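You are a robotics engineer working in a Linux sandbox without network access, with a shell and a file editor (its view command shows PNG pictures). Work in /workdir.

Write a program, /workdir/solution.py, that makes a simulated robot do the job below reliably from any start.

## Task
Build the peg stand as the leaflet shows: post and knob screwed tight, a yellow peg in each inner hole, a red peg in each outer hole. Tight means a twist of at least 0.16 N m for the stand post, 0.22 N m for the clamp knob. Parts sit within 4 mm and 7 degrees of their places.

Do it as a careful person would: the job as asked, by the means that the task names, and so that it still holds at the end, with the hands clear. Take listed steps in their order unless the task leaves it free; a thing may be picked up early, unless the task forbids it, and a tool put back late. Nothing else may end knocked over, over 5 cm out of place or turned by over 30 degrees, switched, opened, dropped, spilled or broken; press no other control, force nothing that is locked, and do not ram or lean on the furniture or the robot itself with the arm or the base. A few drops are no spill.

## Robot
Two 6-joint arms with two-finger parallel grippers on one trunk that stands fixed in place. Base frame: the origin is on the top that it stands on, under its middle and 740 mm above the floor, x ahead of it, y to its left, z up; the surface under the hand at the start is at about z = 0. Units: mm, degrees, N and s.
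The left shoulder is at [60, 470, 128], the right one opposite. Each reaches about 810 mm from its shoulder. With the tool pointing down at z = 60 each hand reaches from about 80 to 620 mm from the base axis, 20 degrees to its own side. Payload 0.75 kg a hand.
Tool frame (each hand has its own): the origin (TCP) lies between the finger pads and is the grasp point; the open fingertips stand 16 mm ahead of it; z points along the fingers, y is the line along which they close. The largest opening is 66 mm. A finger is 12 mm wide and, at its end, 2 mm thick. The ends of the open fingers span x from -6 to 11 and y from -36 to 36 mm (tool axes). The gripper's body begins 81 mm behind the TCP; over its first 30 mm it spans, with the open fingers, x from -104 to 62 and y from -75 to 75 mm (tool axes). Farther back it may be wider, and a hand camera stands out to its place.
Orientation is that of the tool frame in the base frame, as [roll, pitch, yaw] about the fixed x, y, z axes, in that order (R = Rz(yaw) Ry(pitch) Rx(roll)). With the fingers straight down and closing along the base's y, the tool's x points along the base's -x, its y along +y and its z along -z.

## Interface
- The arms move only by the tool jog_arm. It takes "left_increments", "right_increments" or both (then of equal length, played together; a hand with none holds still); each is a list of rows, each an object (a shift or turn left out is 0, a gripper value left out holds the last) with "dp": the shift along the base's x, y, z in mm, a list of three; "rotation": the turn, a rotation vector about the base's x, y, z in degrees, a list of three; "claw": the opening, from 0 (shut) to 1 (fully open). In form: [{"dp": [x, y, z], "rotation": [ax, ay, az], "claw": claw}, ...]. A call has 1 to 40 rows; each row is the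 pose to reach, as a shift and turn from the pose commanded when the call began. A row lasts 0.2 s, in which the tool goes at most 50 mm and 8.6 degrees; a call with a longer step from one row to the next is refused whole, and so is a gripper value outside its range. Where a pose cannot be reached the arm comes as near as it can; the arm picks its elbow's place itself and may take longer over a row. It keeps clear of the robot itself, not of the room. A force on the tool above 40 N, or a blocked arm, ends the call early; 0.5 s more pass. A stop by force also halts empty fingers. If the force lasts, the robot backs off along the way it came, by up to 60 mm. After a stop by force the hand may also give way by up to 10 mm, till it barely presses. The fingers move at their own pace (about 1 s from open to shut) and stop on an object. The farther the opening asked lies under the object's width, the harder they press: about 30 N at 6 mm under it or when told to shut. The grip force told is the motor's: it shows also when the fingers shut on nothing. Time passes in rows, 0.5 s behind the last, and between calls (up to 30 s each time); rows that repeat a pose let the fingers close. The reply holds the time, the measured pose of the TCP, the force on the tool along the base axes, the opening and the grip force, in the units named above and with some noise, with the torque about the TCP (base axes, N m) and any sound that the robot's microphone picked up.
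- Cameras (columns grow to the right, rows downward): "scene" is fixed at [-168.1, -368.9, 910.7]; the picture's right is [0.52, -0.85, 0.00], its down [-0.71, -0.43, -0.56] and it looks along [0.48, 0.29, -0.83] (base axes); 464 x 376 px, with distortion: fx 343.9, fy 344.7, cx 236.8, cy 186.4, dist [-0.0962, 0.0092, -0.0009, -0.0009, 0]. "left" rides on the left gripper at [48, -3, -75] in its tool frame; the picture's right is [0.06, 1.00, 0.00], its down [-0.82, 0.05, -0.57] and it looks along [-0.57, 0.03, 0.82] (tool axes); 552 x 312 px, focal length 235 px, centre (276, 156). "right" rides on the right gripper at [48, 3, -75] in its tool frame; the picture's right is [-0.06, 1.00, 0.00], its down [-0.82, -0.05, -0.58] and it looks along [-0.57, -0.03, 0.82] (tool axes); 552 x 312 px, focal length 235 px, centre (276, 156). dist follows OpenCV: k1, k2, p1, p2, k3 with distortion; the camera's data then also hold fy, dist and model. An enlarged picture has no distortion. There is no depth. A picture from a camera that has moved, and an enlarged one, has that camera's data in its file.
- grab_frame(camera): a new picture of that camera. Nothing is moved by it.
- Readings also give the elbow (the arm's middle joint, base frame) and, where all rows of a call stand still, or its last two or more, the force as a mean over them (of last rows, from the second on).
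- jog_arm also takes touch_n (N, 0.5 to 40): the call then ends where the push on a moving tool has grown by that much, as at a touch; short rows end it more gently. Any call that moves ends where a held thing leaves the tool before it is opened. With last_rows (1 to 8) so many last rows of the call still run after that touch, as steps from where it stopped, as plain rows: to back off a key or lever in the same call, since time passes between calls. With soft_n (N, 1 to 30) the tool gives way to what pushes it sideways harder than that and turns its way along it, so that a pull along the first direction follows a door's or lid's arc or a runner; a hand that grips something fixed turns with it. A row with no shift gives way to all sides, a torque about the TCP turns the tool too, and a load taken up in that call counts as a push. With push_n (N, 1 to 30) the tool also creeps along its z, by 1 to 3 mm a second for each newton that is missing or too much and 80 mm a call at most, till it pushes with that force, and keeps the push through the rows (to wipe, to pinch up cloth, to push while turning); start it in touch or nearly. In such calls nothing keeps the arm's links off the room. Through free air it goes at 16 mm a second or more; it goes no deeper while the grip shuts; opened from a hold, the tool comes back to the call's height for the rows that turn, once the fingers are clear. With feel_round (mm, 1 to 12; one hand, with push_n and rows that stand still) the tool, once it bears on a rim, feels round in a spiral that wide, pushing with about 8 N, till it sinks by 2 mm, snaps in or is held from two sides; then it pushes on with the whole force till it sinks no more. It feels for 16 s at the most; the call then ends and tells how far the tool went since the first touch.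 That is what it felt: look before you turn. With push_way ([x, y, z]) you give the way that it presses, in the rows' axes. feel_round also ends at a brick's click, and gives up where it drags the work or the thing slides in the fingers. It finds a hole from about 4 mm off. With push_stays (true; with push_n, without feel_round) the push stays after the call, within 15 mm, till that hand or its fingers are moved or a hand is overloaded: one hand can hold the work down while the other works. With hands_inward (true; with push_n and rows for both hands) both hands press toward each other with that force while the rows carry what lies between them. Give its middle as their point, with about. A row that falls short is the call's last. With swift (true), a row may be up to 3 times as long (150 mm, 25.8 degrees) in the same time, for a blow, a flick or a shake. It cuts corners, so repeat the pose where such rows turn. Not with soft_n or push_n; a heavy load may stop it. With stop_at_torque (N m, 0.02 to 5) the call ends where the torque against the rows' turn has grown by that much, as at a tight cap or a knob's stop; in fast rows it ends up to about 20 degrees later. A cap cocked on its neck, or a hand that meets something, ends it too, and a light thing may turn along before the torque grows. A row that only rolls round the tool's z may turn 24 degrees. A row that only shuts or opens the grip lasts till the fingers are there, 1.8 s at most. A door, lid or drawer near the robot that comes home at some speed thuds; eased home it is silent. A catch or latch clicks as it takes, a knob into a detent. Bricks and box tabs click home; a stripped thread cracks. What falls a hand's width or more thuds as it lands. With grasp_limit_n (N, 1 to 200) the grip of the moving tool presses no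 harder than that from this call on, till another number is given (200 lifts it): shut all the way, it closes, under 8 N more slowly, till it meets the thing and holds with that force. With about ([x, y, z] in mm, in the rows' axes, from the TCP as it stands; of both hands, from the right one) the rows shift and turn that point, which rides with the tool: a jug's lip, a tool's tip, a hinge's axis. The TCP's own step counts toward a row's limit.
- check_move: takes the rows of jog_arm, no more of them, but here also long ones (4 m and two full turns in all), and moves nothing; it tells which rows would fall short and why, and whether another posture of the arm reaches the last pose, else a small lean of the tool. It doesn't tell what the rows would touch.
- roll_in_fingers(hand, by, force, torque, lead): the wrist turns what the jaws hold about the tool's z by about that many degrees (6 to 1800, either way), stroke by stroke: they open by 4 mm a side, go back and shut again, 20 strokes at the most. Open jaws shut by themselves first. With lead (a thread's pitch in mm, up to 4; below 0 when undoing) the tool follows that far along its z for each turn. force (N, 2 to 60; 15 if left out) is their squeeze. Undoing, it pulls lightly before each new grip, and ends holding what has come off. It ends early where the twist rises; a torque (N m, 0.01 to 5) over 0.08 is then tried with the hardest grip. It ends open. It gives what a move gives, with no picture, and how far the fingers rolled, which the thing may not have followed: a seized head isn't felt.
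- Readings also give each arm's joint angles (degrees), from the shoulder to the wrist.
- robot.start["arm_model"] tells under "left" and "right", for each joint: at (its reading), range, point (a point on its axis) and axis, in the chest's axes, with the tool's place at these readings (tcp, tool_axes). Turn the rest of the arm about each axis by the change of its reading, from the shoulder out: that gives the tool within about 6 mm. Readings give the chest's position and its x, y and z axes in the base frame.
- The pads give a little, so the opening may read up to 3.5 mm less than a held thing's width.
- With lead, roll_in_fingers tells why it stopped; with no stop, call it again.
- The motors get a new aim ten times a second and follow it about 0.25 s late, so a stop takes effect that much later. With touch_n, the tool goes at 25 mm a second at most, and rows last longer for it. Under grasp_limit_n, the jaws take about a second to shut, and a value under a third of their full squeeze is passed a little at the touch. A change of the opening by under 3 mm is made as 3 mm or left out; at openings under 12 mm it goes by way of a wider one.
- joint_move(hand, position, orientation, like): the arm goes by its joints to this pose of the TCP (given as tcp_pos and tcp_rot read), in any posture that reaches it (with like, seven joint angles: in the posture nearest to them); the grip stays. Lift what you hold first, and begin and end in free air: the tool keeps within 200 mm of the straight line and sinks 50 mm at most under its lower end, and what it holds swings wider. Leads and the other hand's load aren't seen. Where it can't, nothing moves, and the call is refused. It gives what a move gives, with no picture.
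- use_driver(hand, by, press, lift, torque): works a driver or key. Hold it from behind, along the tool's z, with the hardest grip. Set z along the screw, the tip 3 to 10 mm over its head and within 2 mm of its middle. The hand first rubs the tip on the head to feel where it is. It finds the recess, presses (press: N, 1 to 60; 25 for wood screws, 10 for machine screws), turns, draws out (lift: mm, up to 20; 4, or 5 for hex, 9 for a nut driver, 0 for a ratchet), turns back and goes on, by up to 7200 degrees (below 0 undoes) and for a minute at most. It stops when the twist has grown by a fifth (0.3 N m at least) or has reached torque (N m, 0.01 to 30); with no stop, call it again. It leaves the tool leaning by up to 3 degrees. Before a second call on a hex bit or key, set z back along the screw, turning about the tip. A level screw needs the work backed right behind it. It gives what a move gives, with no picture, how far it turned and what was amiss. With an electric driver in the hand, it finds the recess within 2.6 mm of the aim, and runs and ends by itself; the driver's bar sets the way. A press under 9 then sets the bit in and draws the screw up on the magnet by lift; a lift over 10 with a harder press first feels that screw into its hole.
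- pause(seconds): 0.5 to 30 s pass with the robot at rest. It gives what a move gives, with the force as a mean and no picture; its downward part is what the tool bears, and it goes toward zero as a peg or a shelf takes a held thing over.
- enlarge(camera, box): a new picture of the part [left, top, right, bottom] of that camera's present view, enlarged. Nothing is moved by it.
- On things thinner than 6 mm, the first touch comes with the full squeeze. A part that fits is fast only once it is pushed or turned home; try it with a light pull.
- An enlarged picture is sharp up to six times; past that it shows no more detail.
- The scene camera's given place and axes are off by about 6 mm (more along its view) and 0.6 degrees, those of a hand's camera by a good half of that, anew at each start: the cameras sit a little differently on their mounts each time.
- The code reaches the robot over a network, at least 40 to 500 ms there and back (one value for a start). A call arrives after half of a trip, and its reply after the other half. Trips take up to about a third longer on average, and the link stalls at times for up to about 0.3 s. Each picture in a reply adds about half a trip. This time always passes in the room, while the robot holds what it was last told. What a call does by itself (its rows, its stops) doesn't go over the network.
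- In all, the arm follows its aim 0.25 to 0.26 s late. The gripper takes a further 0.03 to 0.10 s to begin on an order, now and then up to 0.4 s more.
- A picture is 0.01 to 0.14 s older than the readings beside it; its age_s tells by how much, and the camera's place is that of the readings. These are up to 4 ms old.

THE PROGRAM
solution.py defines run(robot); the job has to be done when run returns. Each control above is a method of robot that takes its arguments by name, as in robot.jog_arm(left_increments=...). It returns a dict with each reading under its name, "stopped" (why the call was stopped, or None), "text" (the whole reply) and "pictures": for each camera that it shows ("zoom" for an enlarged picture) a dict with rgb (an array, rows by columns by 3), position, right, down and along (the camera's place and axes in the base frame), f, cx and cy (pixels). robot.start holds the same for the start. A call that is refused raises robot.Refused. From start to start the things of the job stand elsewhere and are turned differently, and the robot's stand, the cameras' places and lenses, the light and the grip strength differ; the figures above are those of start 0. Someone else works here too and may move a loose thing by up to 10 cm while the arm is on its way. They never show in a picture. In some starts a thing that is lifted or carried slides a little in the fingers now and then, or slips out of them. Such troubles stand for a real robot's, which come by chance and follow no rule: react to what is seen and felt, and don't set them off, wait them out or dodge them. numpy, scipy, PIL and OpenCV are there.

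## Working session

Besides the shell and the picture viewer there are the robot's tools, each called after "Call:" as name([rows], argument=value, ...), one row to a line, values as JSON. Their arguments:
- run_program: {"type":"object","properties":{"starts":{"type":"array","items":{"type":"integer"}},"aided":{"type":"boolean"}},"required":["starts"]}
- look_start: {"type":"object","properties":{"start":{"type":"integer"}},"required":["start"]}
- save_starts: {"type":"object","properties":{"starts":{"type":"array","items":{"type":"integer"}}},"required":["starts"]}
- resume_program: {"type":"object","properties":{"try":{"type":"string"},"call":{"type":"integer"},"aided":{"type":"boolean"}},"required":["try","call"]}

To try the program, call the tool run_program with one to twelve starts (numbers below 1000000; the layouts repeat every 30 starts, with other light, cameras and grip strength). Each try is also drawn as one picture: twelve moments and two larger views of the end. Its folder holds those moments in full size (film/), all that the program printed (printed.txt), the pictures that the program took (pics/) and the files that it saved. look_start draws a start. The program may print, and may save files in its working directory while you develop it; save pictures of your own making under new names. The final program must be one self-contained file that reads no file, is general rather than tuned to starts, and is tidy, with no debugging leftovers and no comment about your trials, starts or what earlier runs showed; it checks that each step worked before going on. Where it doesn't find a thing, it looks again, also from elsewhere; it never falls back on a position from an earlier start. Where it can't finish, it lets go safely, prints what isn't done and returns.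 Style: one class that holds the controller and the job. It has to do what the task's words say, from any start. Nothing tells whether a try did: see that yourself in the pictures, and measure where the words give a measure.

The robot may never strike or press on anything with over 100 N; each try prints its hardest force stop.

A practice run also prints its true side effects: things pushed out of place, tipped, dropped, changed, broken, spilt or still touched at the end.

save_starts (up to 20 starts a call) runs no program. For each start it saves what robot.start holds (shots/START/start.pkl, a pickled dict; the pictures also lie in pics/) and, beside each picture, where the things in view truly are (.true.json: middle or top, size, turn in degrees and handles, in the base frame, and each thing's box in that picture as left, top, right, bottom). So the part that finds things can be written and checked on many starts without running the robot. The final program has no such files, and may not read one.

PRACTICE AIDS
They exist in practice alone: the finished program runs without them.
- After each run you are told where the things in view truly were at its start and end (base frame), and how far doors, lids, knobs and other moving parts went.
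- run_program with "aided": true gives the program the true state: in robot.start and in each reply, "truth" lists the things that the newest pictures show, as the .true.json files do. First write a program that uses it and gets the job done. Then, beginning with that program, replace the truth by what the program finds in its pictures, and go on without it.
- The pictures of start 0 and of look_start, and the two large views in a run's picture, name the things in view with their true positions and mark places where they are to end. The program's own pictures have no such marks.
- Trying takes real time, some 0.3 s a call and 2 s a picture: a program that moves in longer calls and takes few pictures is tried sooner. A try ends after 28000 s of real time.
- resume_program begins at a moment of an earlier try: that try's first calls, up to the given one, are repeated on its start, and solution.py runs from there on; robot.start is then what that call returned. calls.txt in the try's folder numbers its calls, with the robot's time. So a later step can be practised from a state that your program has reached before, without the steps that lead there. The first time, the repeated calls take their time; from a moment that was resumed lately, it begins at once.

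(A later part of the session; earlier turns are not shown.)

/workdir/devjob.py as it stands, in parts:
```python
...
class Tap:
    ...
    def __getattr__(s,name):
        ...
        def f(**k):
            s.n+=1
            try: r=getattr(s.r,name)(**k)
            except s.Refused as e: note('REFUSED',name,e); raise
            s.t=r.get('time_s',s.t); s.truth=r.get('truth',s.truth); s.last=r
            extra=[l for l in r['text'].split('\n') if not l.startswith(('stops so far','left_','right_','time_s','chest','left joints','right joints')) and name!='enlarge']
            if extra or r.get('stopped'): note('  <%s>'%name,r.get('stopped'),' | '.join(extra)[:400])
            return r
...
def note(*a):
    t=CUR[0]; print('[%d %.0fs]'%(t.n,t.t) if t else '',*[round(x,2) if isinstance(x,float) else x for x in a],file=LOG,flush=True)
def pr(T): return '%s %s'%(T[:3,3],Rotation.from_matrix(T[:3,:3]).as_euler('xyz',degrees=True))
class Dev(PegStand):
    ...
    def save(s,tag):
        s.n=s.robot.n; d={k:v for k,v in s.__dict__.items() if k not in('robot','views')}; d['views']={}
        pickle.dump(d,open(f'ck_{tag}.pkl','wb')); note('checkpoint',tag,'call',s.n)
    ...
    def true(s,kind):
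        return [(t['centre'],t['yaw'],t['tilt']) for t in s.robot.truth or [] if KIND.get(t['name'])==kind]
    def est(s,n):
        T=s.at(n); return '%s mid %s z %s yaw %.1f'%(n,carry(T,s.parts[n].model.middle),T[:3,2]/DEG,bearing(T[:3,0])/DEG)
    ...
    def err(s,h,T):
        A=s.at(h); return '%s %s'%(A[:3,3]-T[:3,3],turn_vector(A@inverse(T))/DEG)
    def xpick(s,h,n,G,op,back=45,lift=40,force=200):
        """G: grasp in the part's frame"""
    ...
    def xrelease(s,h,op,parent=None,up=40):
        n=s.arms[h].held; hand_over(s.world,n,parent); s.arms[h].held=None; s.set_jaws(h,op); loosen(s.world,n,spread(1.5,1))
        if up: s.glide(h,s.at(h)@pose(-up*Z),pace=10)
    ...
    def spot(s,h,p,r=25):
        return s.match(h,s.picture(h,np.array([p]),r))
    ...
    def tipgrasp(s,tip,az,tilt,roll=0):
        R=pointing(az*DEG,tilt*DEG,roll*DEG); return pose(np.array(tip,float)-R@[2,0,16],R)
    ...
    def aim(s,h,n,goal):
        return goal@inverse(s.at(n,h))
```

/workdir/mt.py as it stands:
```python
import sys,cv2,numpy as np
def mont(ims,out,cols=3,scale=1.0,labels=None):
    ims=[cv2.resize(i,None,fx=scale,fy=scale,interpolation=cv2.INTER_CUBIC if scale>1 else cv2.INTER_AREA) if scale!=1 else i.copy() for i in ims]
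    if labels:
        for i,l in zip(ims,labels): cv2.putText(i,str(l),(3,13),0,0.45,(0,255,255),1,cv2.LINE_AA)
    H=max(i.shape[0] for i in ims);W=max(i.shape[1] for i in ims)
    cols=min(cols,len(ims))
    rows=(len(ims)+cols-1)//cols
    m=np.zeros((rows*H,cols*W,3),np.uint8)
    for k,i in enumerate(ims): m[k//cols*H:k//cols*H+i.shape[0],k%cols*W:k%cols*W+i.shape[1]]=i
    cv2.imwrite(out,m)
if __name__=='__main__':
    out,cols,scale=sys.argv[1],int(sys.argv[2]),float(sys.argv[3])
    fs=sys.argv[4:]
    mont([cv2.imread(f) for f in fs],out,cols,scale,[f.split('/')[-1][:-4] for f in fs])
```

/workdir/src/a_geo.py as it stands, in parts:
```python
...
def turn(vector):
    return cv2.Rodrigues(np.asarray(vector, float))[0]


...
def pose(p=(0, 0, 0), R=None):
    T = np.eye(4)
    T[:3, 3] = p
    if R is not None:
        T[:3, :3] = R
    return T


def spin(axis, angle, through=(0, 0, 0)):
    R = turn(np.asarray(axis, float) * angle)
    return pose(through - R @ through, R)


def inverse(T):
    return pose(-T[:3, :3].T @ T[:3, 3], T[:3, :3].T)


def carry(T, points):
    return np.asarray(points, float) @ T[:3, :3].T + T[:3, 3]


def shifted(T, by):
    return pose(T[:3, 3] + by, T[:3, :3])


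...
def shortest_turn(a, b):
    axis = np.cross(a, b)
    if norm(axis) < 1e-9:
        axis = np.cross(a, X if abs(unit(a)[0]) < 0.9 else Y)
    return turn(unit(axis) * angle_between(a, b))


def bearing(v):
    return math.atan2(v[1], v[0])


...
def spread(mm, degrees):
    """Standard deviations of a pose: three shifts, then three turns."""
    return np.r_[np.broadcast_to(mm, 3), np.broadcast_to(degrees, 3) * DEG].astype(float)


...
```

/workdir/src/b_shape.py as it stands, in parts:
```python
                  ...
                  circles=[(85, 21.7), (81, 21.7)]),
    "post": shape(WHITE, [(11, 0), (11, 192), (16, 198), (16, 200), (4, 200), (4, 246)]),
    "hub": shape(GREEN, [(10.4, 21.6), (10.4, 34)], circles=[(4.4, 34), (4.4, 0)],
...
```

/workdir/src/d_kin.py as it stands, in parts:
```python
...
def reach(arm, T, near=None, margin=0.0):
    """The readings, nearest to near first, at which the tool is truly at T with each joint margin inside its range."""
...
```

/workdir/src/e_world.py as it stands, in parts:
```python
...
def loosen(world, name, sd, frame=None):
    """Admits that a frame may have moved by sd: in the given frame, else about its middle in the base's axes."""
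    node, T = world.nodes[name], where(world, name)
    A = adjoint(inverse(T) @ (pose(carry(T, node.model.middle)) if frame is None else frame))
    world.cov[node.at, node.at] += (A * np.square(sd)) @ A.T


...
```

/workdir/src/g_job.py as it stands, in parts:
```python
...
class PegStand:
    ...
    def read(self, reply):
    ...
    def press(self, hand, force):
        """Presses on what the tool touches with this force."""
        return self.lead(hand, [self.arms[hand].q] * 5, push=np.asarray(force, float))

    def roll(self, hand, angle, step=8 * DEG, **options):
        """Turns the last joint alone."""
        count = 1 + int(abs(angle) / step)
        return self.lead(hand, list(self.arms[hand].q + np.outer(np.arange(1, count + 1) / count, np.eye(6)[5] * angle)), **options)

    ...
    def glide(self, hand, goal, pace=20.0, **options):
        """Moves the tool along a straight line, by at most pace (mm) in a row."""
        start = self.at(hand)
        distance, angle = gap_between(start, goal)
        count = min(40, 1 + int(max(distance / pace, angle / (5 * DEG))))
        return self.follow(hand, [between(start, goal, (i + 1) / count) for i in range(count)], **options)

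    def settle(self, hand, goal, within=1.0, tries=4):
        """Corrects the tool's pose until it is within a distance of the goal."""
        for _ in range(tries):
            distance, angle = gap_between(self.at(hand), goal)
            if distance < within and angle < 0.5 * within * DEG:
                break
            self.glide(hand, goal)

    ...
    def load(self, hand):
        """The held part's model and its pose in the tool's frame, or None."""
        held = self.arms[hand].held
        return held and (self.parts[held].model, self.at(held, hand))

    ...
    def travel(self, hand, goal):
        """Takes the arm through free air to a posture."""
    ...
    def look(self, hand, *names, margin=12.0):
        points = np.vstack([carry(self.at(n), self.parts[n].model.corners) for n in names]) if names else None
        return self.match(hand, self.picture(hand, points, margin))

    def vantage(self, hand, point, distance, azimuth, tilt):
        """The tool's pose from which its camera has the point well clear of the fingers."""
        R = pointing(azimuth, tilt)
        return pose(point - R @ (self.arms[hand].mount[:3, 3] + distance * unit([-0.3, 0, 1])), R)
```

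View /workdir/v/a.png

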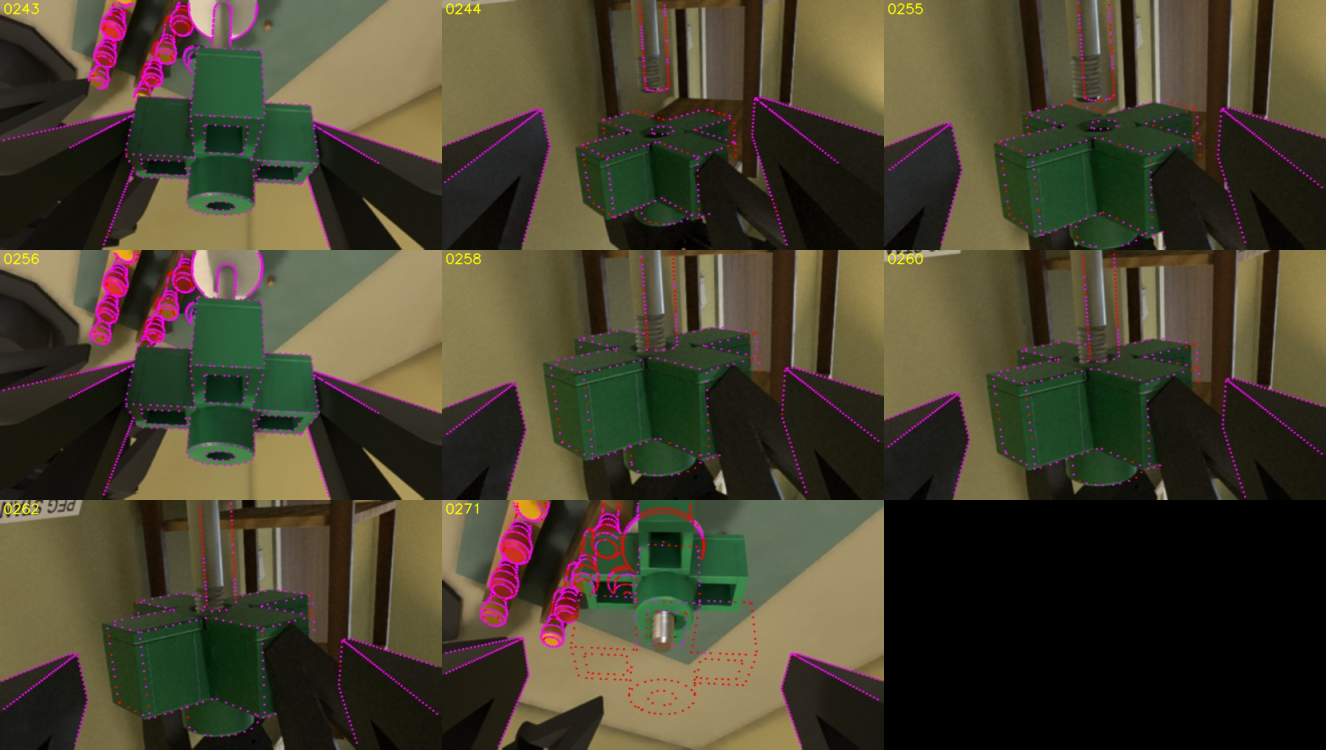

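```bash
cd /workdir; sed -i 's/(16, 200), (4, 200), (4, 246)\]/(16, 200), (3, 200), (3, 246)]/' src/b_shape.py; cat > t1.py <<'EOF'
import os; os.chdir('/tmp')
import sys; sys.path.insert(0,'/workdir')
from devjob import *
j=Dev.__new__(Dev); j.__dict__.update(pickle.load(open('/workdir/runs/018_start12/ck_free.pkl','rb')))
for n in j.parts: print(j.est(n))
EOF
python t1.py; cat > solution.py <<'EOF'
import sys; sys.path.insert(0,'/workdir')
from devjob import *
def run(robot):
    j=Dev(robot,'/workdir/runs/018_start12/ck_free.pkl'); h='left'; o='right'
    F=j.at('foot'); put(j.world,'foot',None,pose([*F[:2,3],8]),spread((2,2,.1),(.1,.1,0)))
    put(j.world,'post','foot',pose(26.3*Z),spread((.3,.3,.3),(.2,.2,0)))
    put(j.world,'hub','post',pose(200*Z,turn(-63*DEG*Z)),spread((.7,.7,.2),(.5,.5,3)))
    top=carry(j.at('post'),220*Z); j.look(h,'hub'); j.spot(o,top,45); note(pr(j.at('hub','post')),j.true('hub'))
    n='arm3'; G=j.tipgrasp((16,0,-6),180,25)@pose(6*Z)
    j.xpick(h,n,G,36); j.save('arm')
    def goal(z): return j.at('hub')@spin(Z,math.pi)@pose([12.15,0,34+z])
    def rel(): return pr(inverse(goal(0))@j.at(n))
    def both(): loosen(j.world,'hub',spread((.3,.3,0),(.2,.2,1))); loosen(j.world,n,spread(.1,.3)); j.spot(o,top+15*Z,45); j.look(h,'hub'); note('rel',rel(),j.F(h),j.true('hub'))
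    j.travel(h,reach(j.arms[h],j.aim(h,n,goal(40)))[0]); both()
    j.glide(h,j.aim(h,n,goal(28)),pace=4); both()
    j.glide(h,j.aim(h,n,goal(22)),pace=2); both()
    j.save('above')
    for z in (18,15,11,6,0):
        j.glide(h,j.aim(h,n,goal(z)),pace=1.5); note('z',z); both()
        if (inverse(goal(0))@j.at(n))[2,3]>z+5: break
    j.save('down')
EOF
```

```text
foot mid [273.3 -65.8  28. ] z [-0.2 -0.1 57.3] yaw 0.0
hub mid [274.6 -65.3 285.2] z [-0.9  0.9 57.3] yaw -64.3
arm1 mid [196.4 159.8  11.9] z [ 5.  -0.  57.1] yaw 9.9
yellow1 mid [ 220.  -192.9   45.9] z [ 0.1 -0.1 57.3] yaw -94.0
red1 mid [ 212.2 -293.7   46. ] z [ 0.5  0.3 57.3] yaw -94.0
arm2 mid [202.2 326.2  16.1] z [-57.    5.4  -0.1] yaw -95.4
yellow2 mid [ 281.5 -248.4   46.2] z [ 0.2  0.2 57.3] yaw -94.0
red2 mid [ 216.1 -243.3   46.1] z [ 0.2  0.1 57.3] yaw -94.0
arm3 mid [336.9 261.3  28.6] z [-0.8 -4.8 57.1] yaw 130.4
yellow3 mid [ 274.2 -348.5   46. ] z [-0.4 -0.1 57.3] yaw -94.0
red3 mid [ 285.3 -198.    46.3] z [ 0.1  0.  57.3] yaw -94.0
arm4 mid [463.6 309.5  18.3] z [ -3.  -35.3  45. ] yaw -81.7
yellow4 mid [ 208.3 -343.6   45.9] z [ 0.   0.1 57.3] yaw -94.0
red4 mid [ 277.7 -298.6   46.1] z [-0.1  0.3 57.3] yaw -94.0
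post mid [273.2 -65.4 158.6] z [ 0.   0.1 57.3] yaw 0.0
knob mid [ 342.  -292.1   17.4] z [-0.1  0.  57.3] yaw -129.0
```

Call:
resume_program(try="018_start12", call=271, aided=true)

```text
start 12: the program ran to its end; ended at 400 s after 44 calls; force stops 0; side effects: drip hub is still touched; drip arm2 is still touched; picture: runs/019_start12/film.png
truly, at the start (base frame, mm): weighted foot middle [314.0, -30.0, 28.0], turned 79.0 degrees; arm hub middle [388.0, 109.0, 25.0], turned -77.0 degrees; peg arm middle [197.0, 158.0, 10.0], turned 10.0 degrees; yellow hanging peg middle [220.0, -193.0, 46.0], turned -94.0 degrees; red hanging peg middle [213.0, -293.0, 46.0], turned -94.0 degrees; peg arm middle [203.0, 323.0, 14.0], turned -96.0 degrees; yellow hanging peg middle [281.0, -248.0, 46.0], turned -94.0 degrees; red hanging peg middle [217.0, -243.0, 46.0], turned -94.0 degrees; peg arm middle [337.0, 259.0, 27.0], turned 131.0 degrees; yellow hanging peg middle [274.0, -348.0, 46.0], turned -94.0 degrees; red hanging peg middle [285.0, -198.0, 46.0], turned -94.0 degrees; peg arm middle [461.0, 307.0, 14.0], turned -96.0 degrees; yellow hanging peg middle [209.0, -343.0, 46.0], turned -94.0 degrees; red hanging peg middle [278.0, -298.0, 46.0], turned -94.0 degrees; stand post middle [339.0, -218.0, 131.0], turned 76.0 degrees; clamp knob middle [341.0, -292.0, 18.0], turned -129.0 degrees
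truly, at the end (base frame, mm): weighted foot middle [273.0, -67.0, 28.0], turned 78.0 degrees; arm hub middle [273.0, -67.0, 251.0], turned -63.0 degrees; peg arm middle [197.0, 158.0, 10.0], turned 10.0 degrees; yellow hanging peg middle [220.0, -194.0, 46.0], turned -94.0 degrees; red hanging peg middle [212.0, -293.0, 46.0], turned -94.0 degrees; peg arm middle [203.0, 323.0, 14.0], turned -96.0 degrees; yellow hanging peg middle [281.0, -249.0, 46.0], turned -94.0 degrees; red hanging peg middle [216.0, -244.0, 46.0], turned -94.0 degrees; peg arm middle [237.0, 3.0, 253.0], turned 117.0 degrees; yellow hanging peg middle [273.0, -348.0, 46.0], turned -94.0 degrees; red hanging peg middle [285.0, -199.0, 46.0], turned -94.0 degrees; peg arm middle [460.0, 306.0, 14.0], turned -97.0 degrees; yellow hanging peg middle [208.0, -343.0, 46.0], turned -94.0 degrees; red hanging peg middle [277.0, -298.0, 46.0], turned -94.0 degrees; stand post middle [273.0, -67.0, 157.0], turned 76.0 degrees; clamp knob middle [341.0, -292.0, 18.0], turned -129.0 degrees
```

```bash
cd /workdir; cut -c1-200 runs/019_start12/log.txt | grep -v 'see left'; ls runs/019_start12/o | tr '\n' ' '; python mt.py v/a.png 3 0.9 $(ls runs/019_start12/o/*.jpg | sed -n '4,5p;10,13p;18,21p')
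```

```text
[273 0s]   see right f538 chi 3 hub:0.65 post:0.55 rightfingers:0.86
[273 0s] [  0.7  -1.  200.4] [  0.8  -0.  -62.8] [([273.0, -67.0, 251.0], -63.0, 0)]
[286 372s] at grasp [-0.1  0.1 -0.3] [0.1 0.1 0.1]
[287 374s] shut 14.0 20.1 [-0.1  0.1 -0.2] [ 0.1  0.1 -0. ]
[288 376s] lifted 14.0 [-0.3 -0.6 -5.3] None
[289 376s] in hand [ 0.1 -0.1  0. ] [0.  0.1 0.3] arm3 mid [336.7 261.9  68.7] z [-0.3 -4.7 57.1] yaw 130.8 [([197.0, 158.0, 10.0], 10.0, 5)]
[289 376s] checkpoint arm call 289
[293 383s]   see right f520 chi 16 hub:0.66 arm3:0.81 post:0.59 rightfingers:0.83
[294 383s] rel [-1.5 -1.1 41.6] [0.3 0.3 0.8] F [-5.1 12.7 -8.1] M [-9. -9. 14.] [([273.0, -67.0, 251.0], -63.0, 0)]
[296 385s]   see right f520 chi 23 hub:0.74 arm3:0.79 post:0.55 rightfingers:0.82
[297 385s] rel [-0.2  2.6 25.4] [ 0.1 -0.1  0.7] F [  4.7 -16.3   6.9] M [ 5. 10.  4.] [([273.0, -67.0, 251.0], -63.0, 0)]
[299 387s]   see right f518 chi 20 hub:0.83 arm3:0.80 post:0.58 rightfingers:0.84
[300 387s] rel [-0.5 -0.5 21.9] [ 0.5 -0.4 -1.9] F [  4.7 -15.    8. ] M [ 2.  2. 11.] [([273.0, -67.0, 251.0], -63.0, 0)]
[300 387s] checkpoint above call 300
[301 390s] z 18
[302 390s]   see right f518 chi 4 hub:0.83 arm3:0.82 post:0.56 rightfingers:0.83
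[303 390s] rel [ 0.3  0.1 18.3] [-0.3 -0.  -0.3] F [  6.2 -14.3   6.6] M [13.  5. -9.] [([273.0, -67.0, 251.0], -63.0, 0)]
[304 392s] z 15
[305 392s]   see right f518 chi 4 hub:0.83 arm3:0.77 post:0.59 rightfingers:0.82
[306 392s] rel [-0.1 -0.1 15.3] [ 0.4 -0.1  0.1] F [  4.4 -14.1   6.2] M [14. -6. -6.] [([273.0, -67.0, 251.0], -63.0, 0)]
[307 394s] z 11
[308 394s]   see right f516 chi 4 hub:0.85 arm3:0.77 post:0.59 rightfingers:0.82
[309 394s] rel [-0.7  0.4 10.5] [-0.3  0.   0.7] F [  5.2 -13.3   5.1] M [ 13.   2. -11.] [([273.0, -67.0, 251.0], -63.0, 0)]
[310 396s] z 6
[311 396s]   see right f516 chi 6 hub:0.86 arm3:0.76 post:0.57 rightfingers:0.81
[312 396s] rel [ 0.  -0.5  7.2] [ 0.1 -0.2 -0. ] F [  4.6 -16.    5.4] M [ 9.  1. 11.] [([273.0, -67.0, 251.0], -63.0, 0)]
[313 399s] z 0
[314 399s]   see right f516 chi 3 hub:0.86 arm3:0.77 post:0.59 rightfingers:0.81
[315 399s] rel [0.1 0.3 1.2] [ 0.2 -0.1  0.2] F [  5.2 -13.3   6. ] M [11.  2. -7.] [([273.0, -67.0, 251.0], -63.0, 0)]
[315 399s] checkpoint down call 315
0272.jpg 0273.jpg 0277.jpg 0283.jpg 0289.jpg 0293.jpg 0294.jpg 0296.jpg 0297.jpg 0299.jpg 0300.jpg 0302.jpg 0303.jpg 0305.jpg 0306.jpg 0308.jpg 0309.jpg 0311.jpg 0312.jpg 0314.jpg 0315.jpg 
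```

View /workdir/v/a.png

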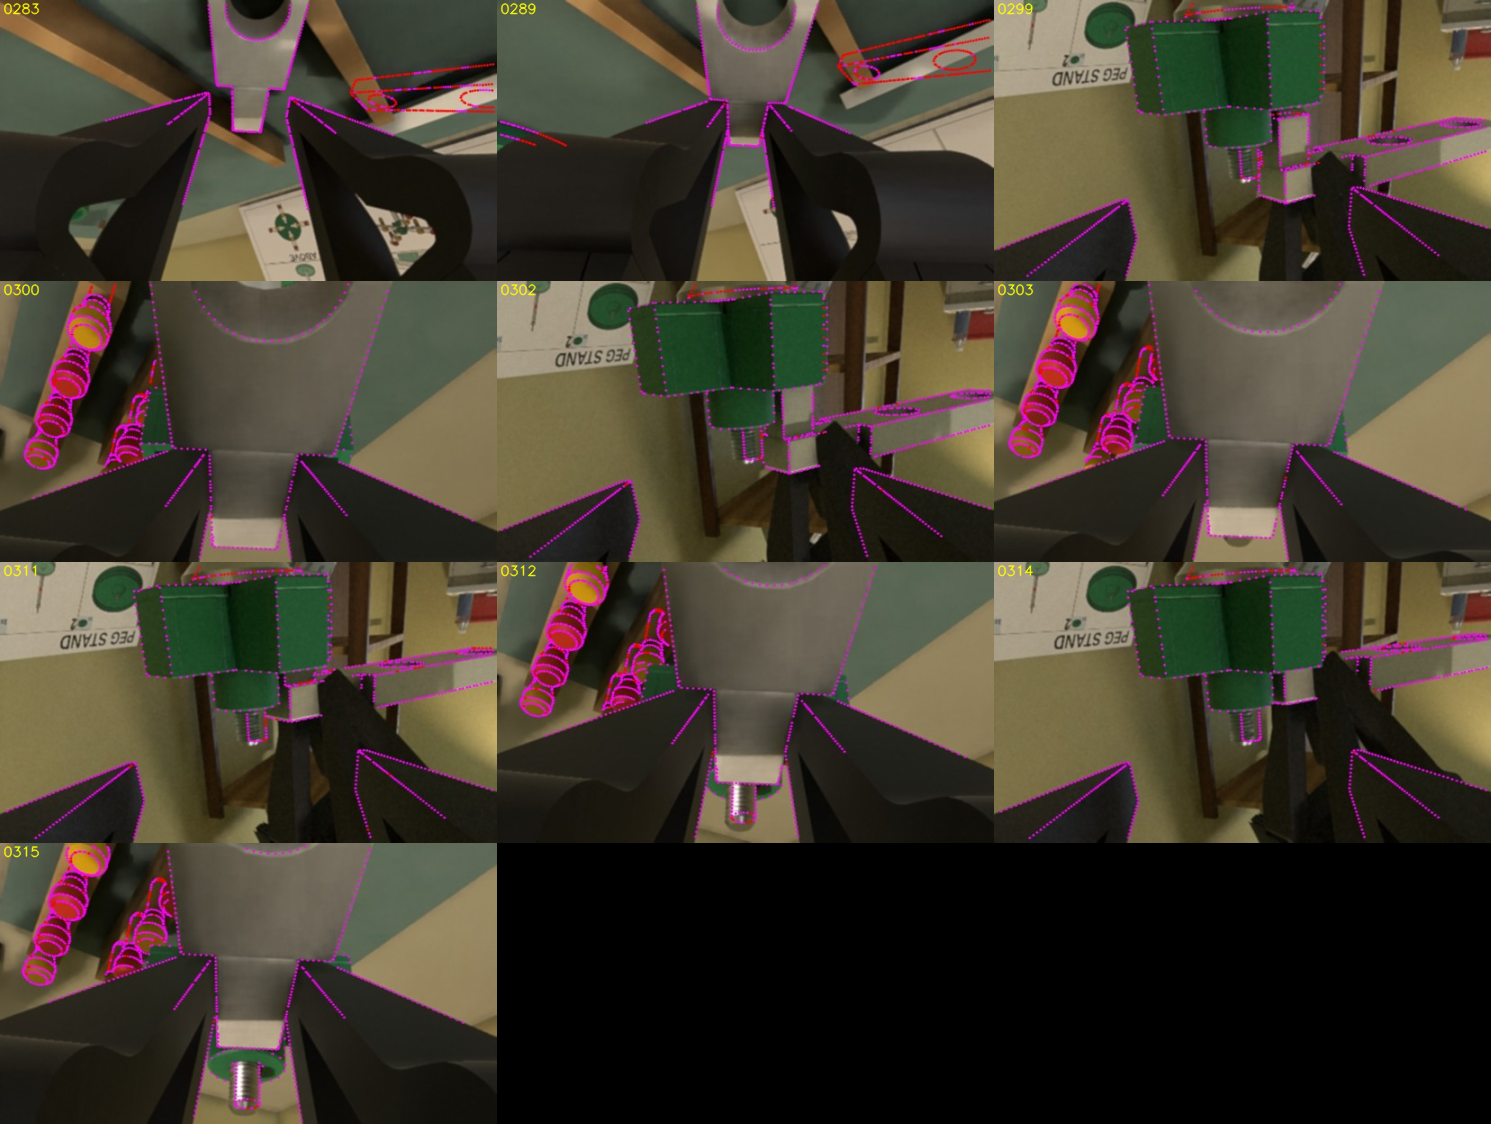

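```bash
cd /workdir; sed -i 's/(3, 200), (3, 246)\]/(3, 200), (3, 246), (2.2, 247.5)]/' src/b_shape.py; cat > solution.py <<'EOF'
import sys; sys.path.insert(0,'/workdir')
from devjob import *
def run(robot):
    j=Dev(robot,'/workdir/runs/019_start12/ck_down.pkl'); h='left'; o='right'; n='arm3'
    top=carry(j.at('post'),220*Z)
    def goal(z,x=0,y=0): return j.at('hub')@spin(Z,math.pi)@pose([12.15+x,y,34+z])
    def rel(): return pr(inverse(goal(0))@j.at(n))
    def both(tag): loosen(j.world,'hub',spread((.3,.3,0),(.3,.3,2))); loosen(j.world,n,spread(.1,.5)); j.spot(o,top+15*Z,40); j.look(h,'hub'); note(tag,rel(),j.true('hub'),j.true('foot')[0][0],'inhand',pr(j.at(n,h)))
    for x,y in ((0,1.2),(0,-2.2),(1.2,0),(2.5,0),(-1.5,0)):
        j.glide(h,j.aim(h,n,goal(25)),pace=4); both('up')
        j.glide(h,j.aim(h,n,goal(20,x,y)),pace=1.5); j.settle(h,j.aim(h,n,goal(20,x,y)),.5,2); both('aimed %s %s'%(x,y))
        j.glide(h,j.aim(h,n,goal(12,x,y)),pace=1.0); both('   down')
    j.glide(h,j.aim(h,n,goal(25)),pace=4); both('up')
    j.glide(h,j.aim(h,n,goal(20)),pace=1.5); j.settle(h,j.aim(h,n,goal(20)),.5,2); both('aimed')
    j.glide(h,j.aim(h,n,goal(0)),pace=1.5); both('   down')
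    j.xrelease(h,24,'hub',up=0); loosen(j.world,'hub',spread((.3,.3,0),(1,1,2))); j.spot(o,top+15*Z,80); j.look(h,n); note('released',rel(),pr(j.at('hub','post')),j.true('arm'),j.true('hub'))
    j.save('rel')
    j.glide(h,j.at(h)@pose(-40*Z),pace=8); j.look(h,n)
    j.save('free')
EOF
```

```text
(no output)
```

Call:
resume_program(try="019_start12", call=315, aided=true)

```text
start 12: the program ran to its end; ended at 465 s after 71 calls; force stops 0; side effects: none; picture: runs/020_start12/film.png
truly, at the start (base frame, mm): weighted foot middle [314.0, -30.0, 28.0], turned 79.0 degrees; arm hub middle [388.0, 109.0, 25.0], turned -77.0 degrees; peg arm middle [197.0, 158.0, 10.0], turned 10.0 degrees; yellow hanging peg middle [220.0, -193.0, 46.0], turned -94.0 degrees; red hanging peg middle [213.0, -293.0, 46.0], turned -94.0 degrees; peg arm middle [203.0, 323.0, 14.0], turned -96.0 degrees; yellow hanging peg middle [281.0, -248.0, 46.0], turned -94.0 degrees; red hanging peg middle [217.0, -243.0, 46.0], turned -94.0 degrees; peg arm middle [337.0, 259.0, 27.0], turned 131.0 degrees; yellow hanging peg middle [274.0, -348.0, 46.0], turned -94.0 degrees; red hanging peg middle [285.0, -198.0, 46.0], turned -94.0 degrees; peg arm middle [461.0, 307.0, 14.0], turned -96.0 degrees; yellow hanging peg middle [209.0, -343.0, 46.0], turned -94.0 degrees; red hanging peg middle [278.0, -298.0, 46.0], turned -94.0 degrees; stand post middle [339.0, -218.0, 131.0], turned 76.0 degrees; clamp knob middle [341.0, -292.0, 18.0], turned -129.0 degrees
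truly, at the end (base frame, mm): weighted foot middle [273.0, -67.0, 28.0], turned 78.0 degrees; arm hub middle [273.0, -67.0, 252.0], turned -62.0 degrees; peg arm middle [197.0, 158.0, 10.0], turned 10.0 degrees; yellow hanging peg middle [220.0, -194.0, 46.0], turned -94.0 degrees; red hanging peg middle [212.0, -293.0, 46.0], turned -94.0 degrees; peg arm middle [203.0, 323.0, 14.0], turned -96.0 degrees; yellow hanging peg middle [281.0, -249.0, 46.0], turned -94.0 degrees; red hanging peg middle [216.0, -244.0, 46.0], turned -94.0 degrees; peg arm middle [236.0, 2.0, 248.0], turned 118.0 degrees; yellow hanging peg middle [273.0, -348.0, 46.0], turned -94.0 degrees; red hanging peg middle [285.0, -199.0, 46.0], turned -94.0 degrees; yellow hanging peg middle [208.0, -343.0, 46.0], turned -94.0 degrees; red hanging peg middle [277.0, -298.0, 46.0], turned -94.0 degrees; stand post middle [273.0, -67.0, 157.0], turned 76.0 degrees; clamp knob middle [341.0, -292.0, 18.0], turned -129.0 degrees; peg stand board middle [354.0, -14.0, 27.0], turned -94.0 degrees
```

```bash
cd /workdir; cut -c1-240 runs/020_start12/log.txt | grep -v 'see '; python mt.py v/a.png 3 0.9 $(ls runs/020_start12/o/*.jpg | sed -n '5p;11p;17p;23p;29p;37,39p')
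```

```text
[318 402s] up [ 1.7 -1.3 25.2] [-0.2  0.5  0.1] [([273.0, -67.0, 251.0], -63.0, 0)] [273.0, -67.0, 28.0] inhand [-15.5   0.   11.5] [-179.5   24.5    0.2]
[323 406s] aimed 0 1.2 [-0.7  0.4 15. ] [ 0.2 -0.5 -1.4] [([273.0, -67.0, 251.0], -62.0, 0)] [273.0, -67.0, 28.0] inhand [-15.5  -0.   11.4] [-179.3   24.5    0.3]
[326 408s]    down [ 0.   0.6 12.7] [-0.1  0.1 -0.5] [([272.0, -67.0, 251.0], -62.0, 0)] [273.0, -67.0, 28.0] inhand [-15.6   0.   11.2] [-179.5   24.4    0.2]
[329 411s] up [ 0.6 -0.  28.2] [0.  0.  0.4] [([273.0, -67.0, 251.0], -62.0, 0)] [273.0, -67.0, 28.0] inhand [-15.5   0.   11.1] [-179.4   24.4    0.2]
[334 415s] aimed 0 -2.2 [-0.4 -3.  20.2] [ 0.1 -0.1  0.7] [([273.0, -67.0, 251.0], -63.0, 0)] [273.0, -67.0, 28.0] inhand [-15.5   0.   11.4] [-179.3   24.5    0.3]
[337 418s]    down [-0.5 -2.7 18.1] [-0.1  0.6 -0.3] [([273.0, -67.0, 251.0], -62.0, 0)] [273.0, -67.0, 28.0] inhand [-15.5  -0.1  11.4] [-179.3   24.5    0.4]
[340 420s] up [ 1.1 -0.2 23.7] [-0.2 -0.1 -0.2] [([273.0, -67.0, 251.0], -62.0, 0)] [273.0, -67.0, 28.0] inhand [-15.5  -0.1  11.2] [-179.3   24.4    0.4]
[345 424s] aimed 1.2 0 [-0.1 -0.9 17.9] [0.2 0.1 0.3] [([273.0, -67.0, 251.0], -62.0, 0)] [273.0, -67.0, 28.0] inhand [-15.5  -0.1  11.4] [-179.3   24.5    0.5]
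[348 427s]    down [ 0.7  0.2 16.2] [-0.1  0.5  0.1] [([273.0, -67.0, 251.0], -62.0, 0)] [273.0, -67.0, 28.0] inhand [-15.5  -0.1  11.3] [-179.3   24.4    0.5]
[351 430s] up [ 1.6 -0.1 25.9] [0.1 0.3 0.1] [([273.0, -67.0, 251.0], -62.0, 0)] [273.0, -67.0, 28.0] inhand [-15.6  -0.1  11.2] [-179.4   24.3    0.5]
[356 434s] aimed 2.5 0 [ 2.4 -0.1 22.5] [0.3 0.  0.1] [([273.0, -67.0, 251.0], -62.0, 0)] [273.0, -67.0, 28.0] inhand [-15.5  -0.1  11.2] [-179.1   24.4    0.6]
[359 438s]    down [ 0.1 -0.1  7. ] [-0.1 -0.3  0.1] [([273.0, -67.0, 251.0], -63.0, 0)] [273.0, -67.0, 28.0] inhand [-15.5  -0.2  11.2] [-179.    24.4    0.6]
[362 440s] up [ 1.7  0.5 28. ] [-0.3  0.1 -0. ] [([273.0, -67.0, 251.0], -63.0, 0)] [273.0, -67.0, 28.0] inhand [-15.6  -0.1  11.1] [-179.3   24.3    0.5]
[367 445s] aimed -1.5 0 [-0.8  0.6 18.1] [ 0.5 -0.2 -0.3] [([273.0, -67.0, 251.0], -63.0, 0)] [273.0, -67.0, 28.0] inhand [-15.5  -0.2  11.3] [-179.    24.4    0.7]
[370 448s]    down [-0.8 -0.3 12.5] [-0.1  0.  -0.1] [([274.0, -68.0, 251.0], -62.0, 0)] [273.0, -67.0, 28.0] inhand [-15.5  -0.2  11.3] [-179.1   24.4    0.7]
[373 451s] up [ 0.4  0.4 28.1] [-0.2  0.2  0. ] [([274.0, -68.0, 251.0], -62.0, 0)] [273.0, -67.0, 28.0] inhand [-15.5  -0.2  11.1] [-179.1   24.4    0.7]
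[378 455s] aimed [ 0.   0.5 20.1] [-0.2 -0.1 -0.4] [([274.0, -68.0, 251.0], -62.0, 0)] [273.0, -67.0, 28.0] inhand [-15.4  -0.2  11.1] [-179.    24.4    0.7]
[381 460s]    down [-0.6 -0.1  1. ] [-0.3 -1.5 -0.1] [([273.0, -68.0, 252.0], -62.0, 2)] [273.0, -67.0, 28.0] inhand [-15.4  -0.2  11.2] [-178.9   24.5    0.7]
[384 462s] released [1.  0.3 1.6] [-0.5  1.5  0.4] [  1.7  -4.4 200.2] [ -0.3  -2.8 -62.3] [([197.0, 158.0, 10.0], 10.0, 5), ([203.0, 323.0, 14.0], -96.0, 90), ([236.0, 2.0, 248.0], 118.0, 5)] [([273.0, -67.0, 252.0], -62.0, 2)]
[384 462s] checkpoint rel call 384
[386 465s] checkpoint free call 386
```

View /workdir/v/a.png

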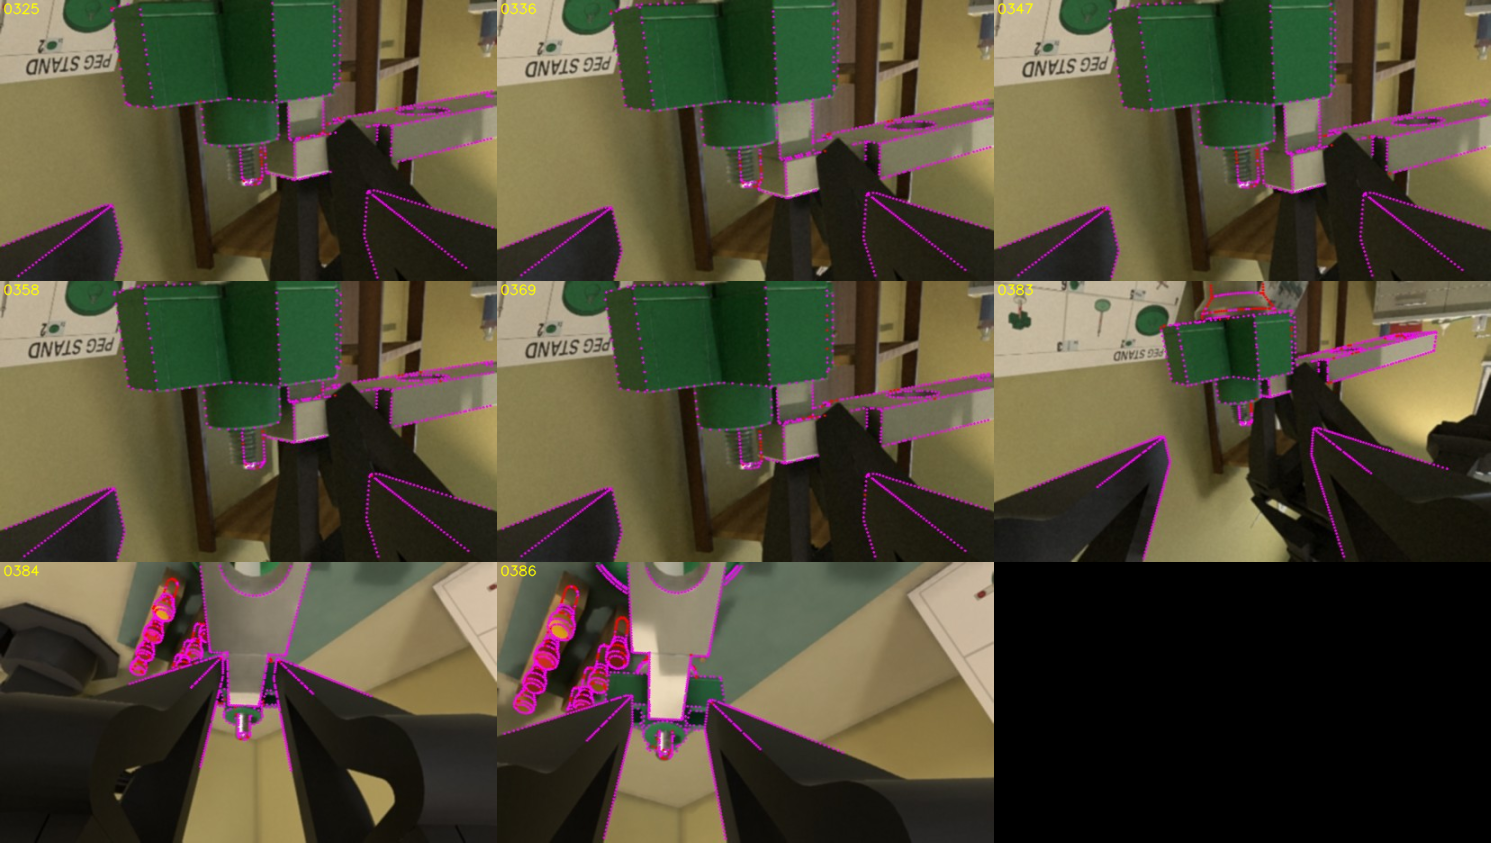

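```bash
cd /workdir; python - <<'EOF'
p='devjob.py'; s=open(p).read()
s=s.replace('''            extra=[l for l''','''            if name!='enlarge':
                with open('calls.pkl','ab') as fh: pickle.dump((s.n,name,k,{a:b for a,b in r.items() if a not in('text','pictures','truth')}),fh)
            extra=[l for l''')
open(p,'w').write(s)
EOF
cat > solution.py <<'EOF'
import sys; sys.path.insert(0,'/workdir')
from devjob import *
def run(robot):
    j=Dev(robot,'/workdir/runs/020_start12/ck_free.pkl'); h='right'; o='left'; n='knob'
    rng=np.random.default_rng(1); T0=j.at(o)
    for i in range(24):
        T=shifted(T0,rng.normal(0,1,3)*(4 if i%2 else 1.5)*[1,1,1.5]); j.glide(o,T,pace=2); note('fine',j.err(o,T))
        if i%6==5: j.read(j.robot.pause(seconds=1))
    F=j.at('foot'); put(j.world,'foot',None,pose([*F[:2,3],8]),spread((2,2,.1),(.1,.1,0)))
    put(j.world,'post','foot',pose(26.3*Z),spread((.3,.3,.3),(.2,.2,0)))
    put(j.world,'hub','post',pose(200.3*Z,turn(-62*DEG*Z)),spread((.7,.7,.4),(2,2,3)))
    top=carry(j.at('post'),245*Z); j.look(o,'hub'); j.spot(h,top,45)
    T=j.vantage(o,top,190,bearing(top-SHOULDER[o])+25*DEG,80*DEG); j.travel(o,reach(j.arms[o],T)[0]); j.spot(o,top,45)
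    G=j.tipgrasp((0,0,5.5),bearing(j.at(n)[:3,3]-SHOULDER[h])/DEG-bearing(j.at(n)[:3,0])/DEG,0)
    j.xpick(h,n,G,46); j.save('knob')
    def goal(z): return pose(carry(j.at('post'),z*Z),shortest_turn(Z,j.at('post')[:3,2])@turn(Z*bearing(top-SHOULDER[h]))@turn(-Z*bearing(np.cross(G[:3,1],Z))))
    def both(tag): loosen(j.world,n,spread(.1,.5)); j.spot(o,top+5*Z,35); j.look(h,n); note(tag,pr(j.at(n,'post')),j.true(n),j.true('hub'),j.F(h))
    j.travel(h,reach(j.arms[h],j.aim(h,n,goal(258)))[0]); both('over')
    j.glide(h,j.aim(h,n,goal(251)),pace=1.5); both('near')
    j.settle(h,j.aim(h,n,goal(250)),.6,2); both('near'); j.save('above')
    j.glide(h,j.aim(h,n,goal(242)),pace=1); both('down')
    j.glide(h,j.aim(h,n,goal(240)),pace=1,push=-4*Z); both('down'); j.save('down')
    j.roll(h,150*DEG,push=-4*Z); both('turned')
    j.press(h,0*Z); j.xrelease(h,46,'post',up=0); both('released'); j.save('rel')
EOF
```

```text
(no output)
```

Call:
resume_program(try="020_start12", call=386, aided=true)

```text
start 12: the program crashed; ended at 537 s after 53 calls; force stops 0; side effects: drip knob is still touched; picture: runs/021_start12/film.png
truly, at the start (base frame, mm): weighted foot middle [314.0, -30.0, 28.0], turned 79.0 degrees; arm hub middle [388.0, 109.0, 25.0], turned -77.0 degrees; peg arm middle [197.0, 158.0, 10.0], turned 10.0 degrees; yellow hanging peg middle [220.0, -193.0, 46.0], turned -94.0 degrees; red hanging peg middle [213.0, -293.0, 46.0], turned -94.0 degrees; peg arm middle [203.0, 323.0, 14.0], turned -96.0 degrees; yellow hanging peg middle [281.0, -248.0, 46.0], turned -94.0 degrees; red hanging peg middle [217.0, -243.0, 46.0], turned -94.0 degrees; peg arm middle [337.0, 259.0, 27.0], turned 131.0 degrees; yellow hanging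 peg middle [274.0, -348.0, 46.0], turned -94.0 degrees; red hanging peg middle [285.0, -198.0, 46.0], turned -94.0 degrees; peg arm middle [461.0, 307.0, 14.0], turned -96.0 degrees; yellow hanging peg middle [209.0, -343.0, 46.0], turned -94.0 degrees; red hanging peg middle [278.0, -298.0, 46.0], turned -94.0 degrees; stand post middle [339.0, -218.0, 131.0], turned 76.0 degrees; clamp knob middle [341.0, -292.0, 18.0], turned -129.0 degrees
truly, at the end (base frame, mm): weighted foot middle [273.0, -67.0, 28.0], turned 78.0 degrees; arm hub middle [273.0, -67.0, 252.0], turned -62.0 degrees; peg arm middle [197.0, 158.0, 10.0], turned 10.0 degrees; yellow hanging peg middle [220.0, -194.0, 46.0], turned -94.0 degrees; red hanging peg middle [212.0, -293.0, 46.0], turned -94.0 degrees; peg arm middle [203.0, 323.0, 14.0], turned -96.0 degrees; yellow hanging peg middle [281.0, -249.0, 46.0], turned -94.0 degrees; red hanging peg middle [216.0, -244.0, 46.0], turned -94.0 degrees; peg arm middle [236.0, 2.0, 248.0], turned 118.0 degrees; red hanging peg middle [285.0, -199.0, 46.0], turned -94.0 degrees; peg arm middle [460.0, 306.0, 14.0], turned -97.0 degrees; yellow hanging peg middle [208.0, -343.0, 46.0], turned -94.0 degrees; red hanging peg middle [277.0, -298.0, 46.0], turned -94.0 degrees; stand post middle [273.0, -67.0, 157.0], turned 76.0 degrees; clamp knob middle [342.0, -293.0, 53.0], turned -129.0 degrees; peg stand board middle [354.0, -14.0, 27.0], turned -94.0 degrees
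Traceback (most recent call last):
  File "solution.py", line 18, in run
    j.travel(h,reach(j.arms[h],j.aim(h,n,goal(258)))[0]); both('over')
               ~~~~~~~~~~~~~~~~~~~~~~~~~~~~~~~~~~~~~^^^
IndexError: list index out of range
```

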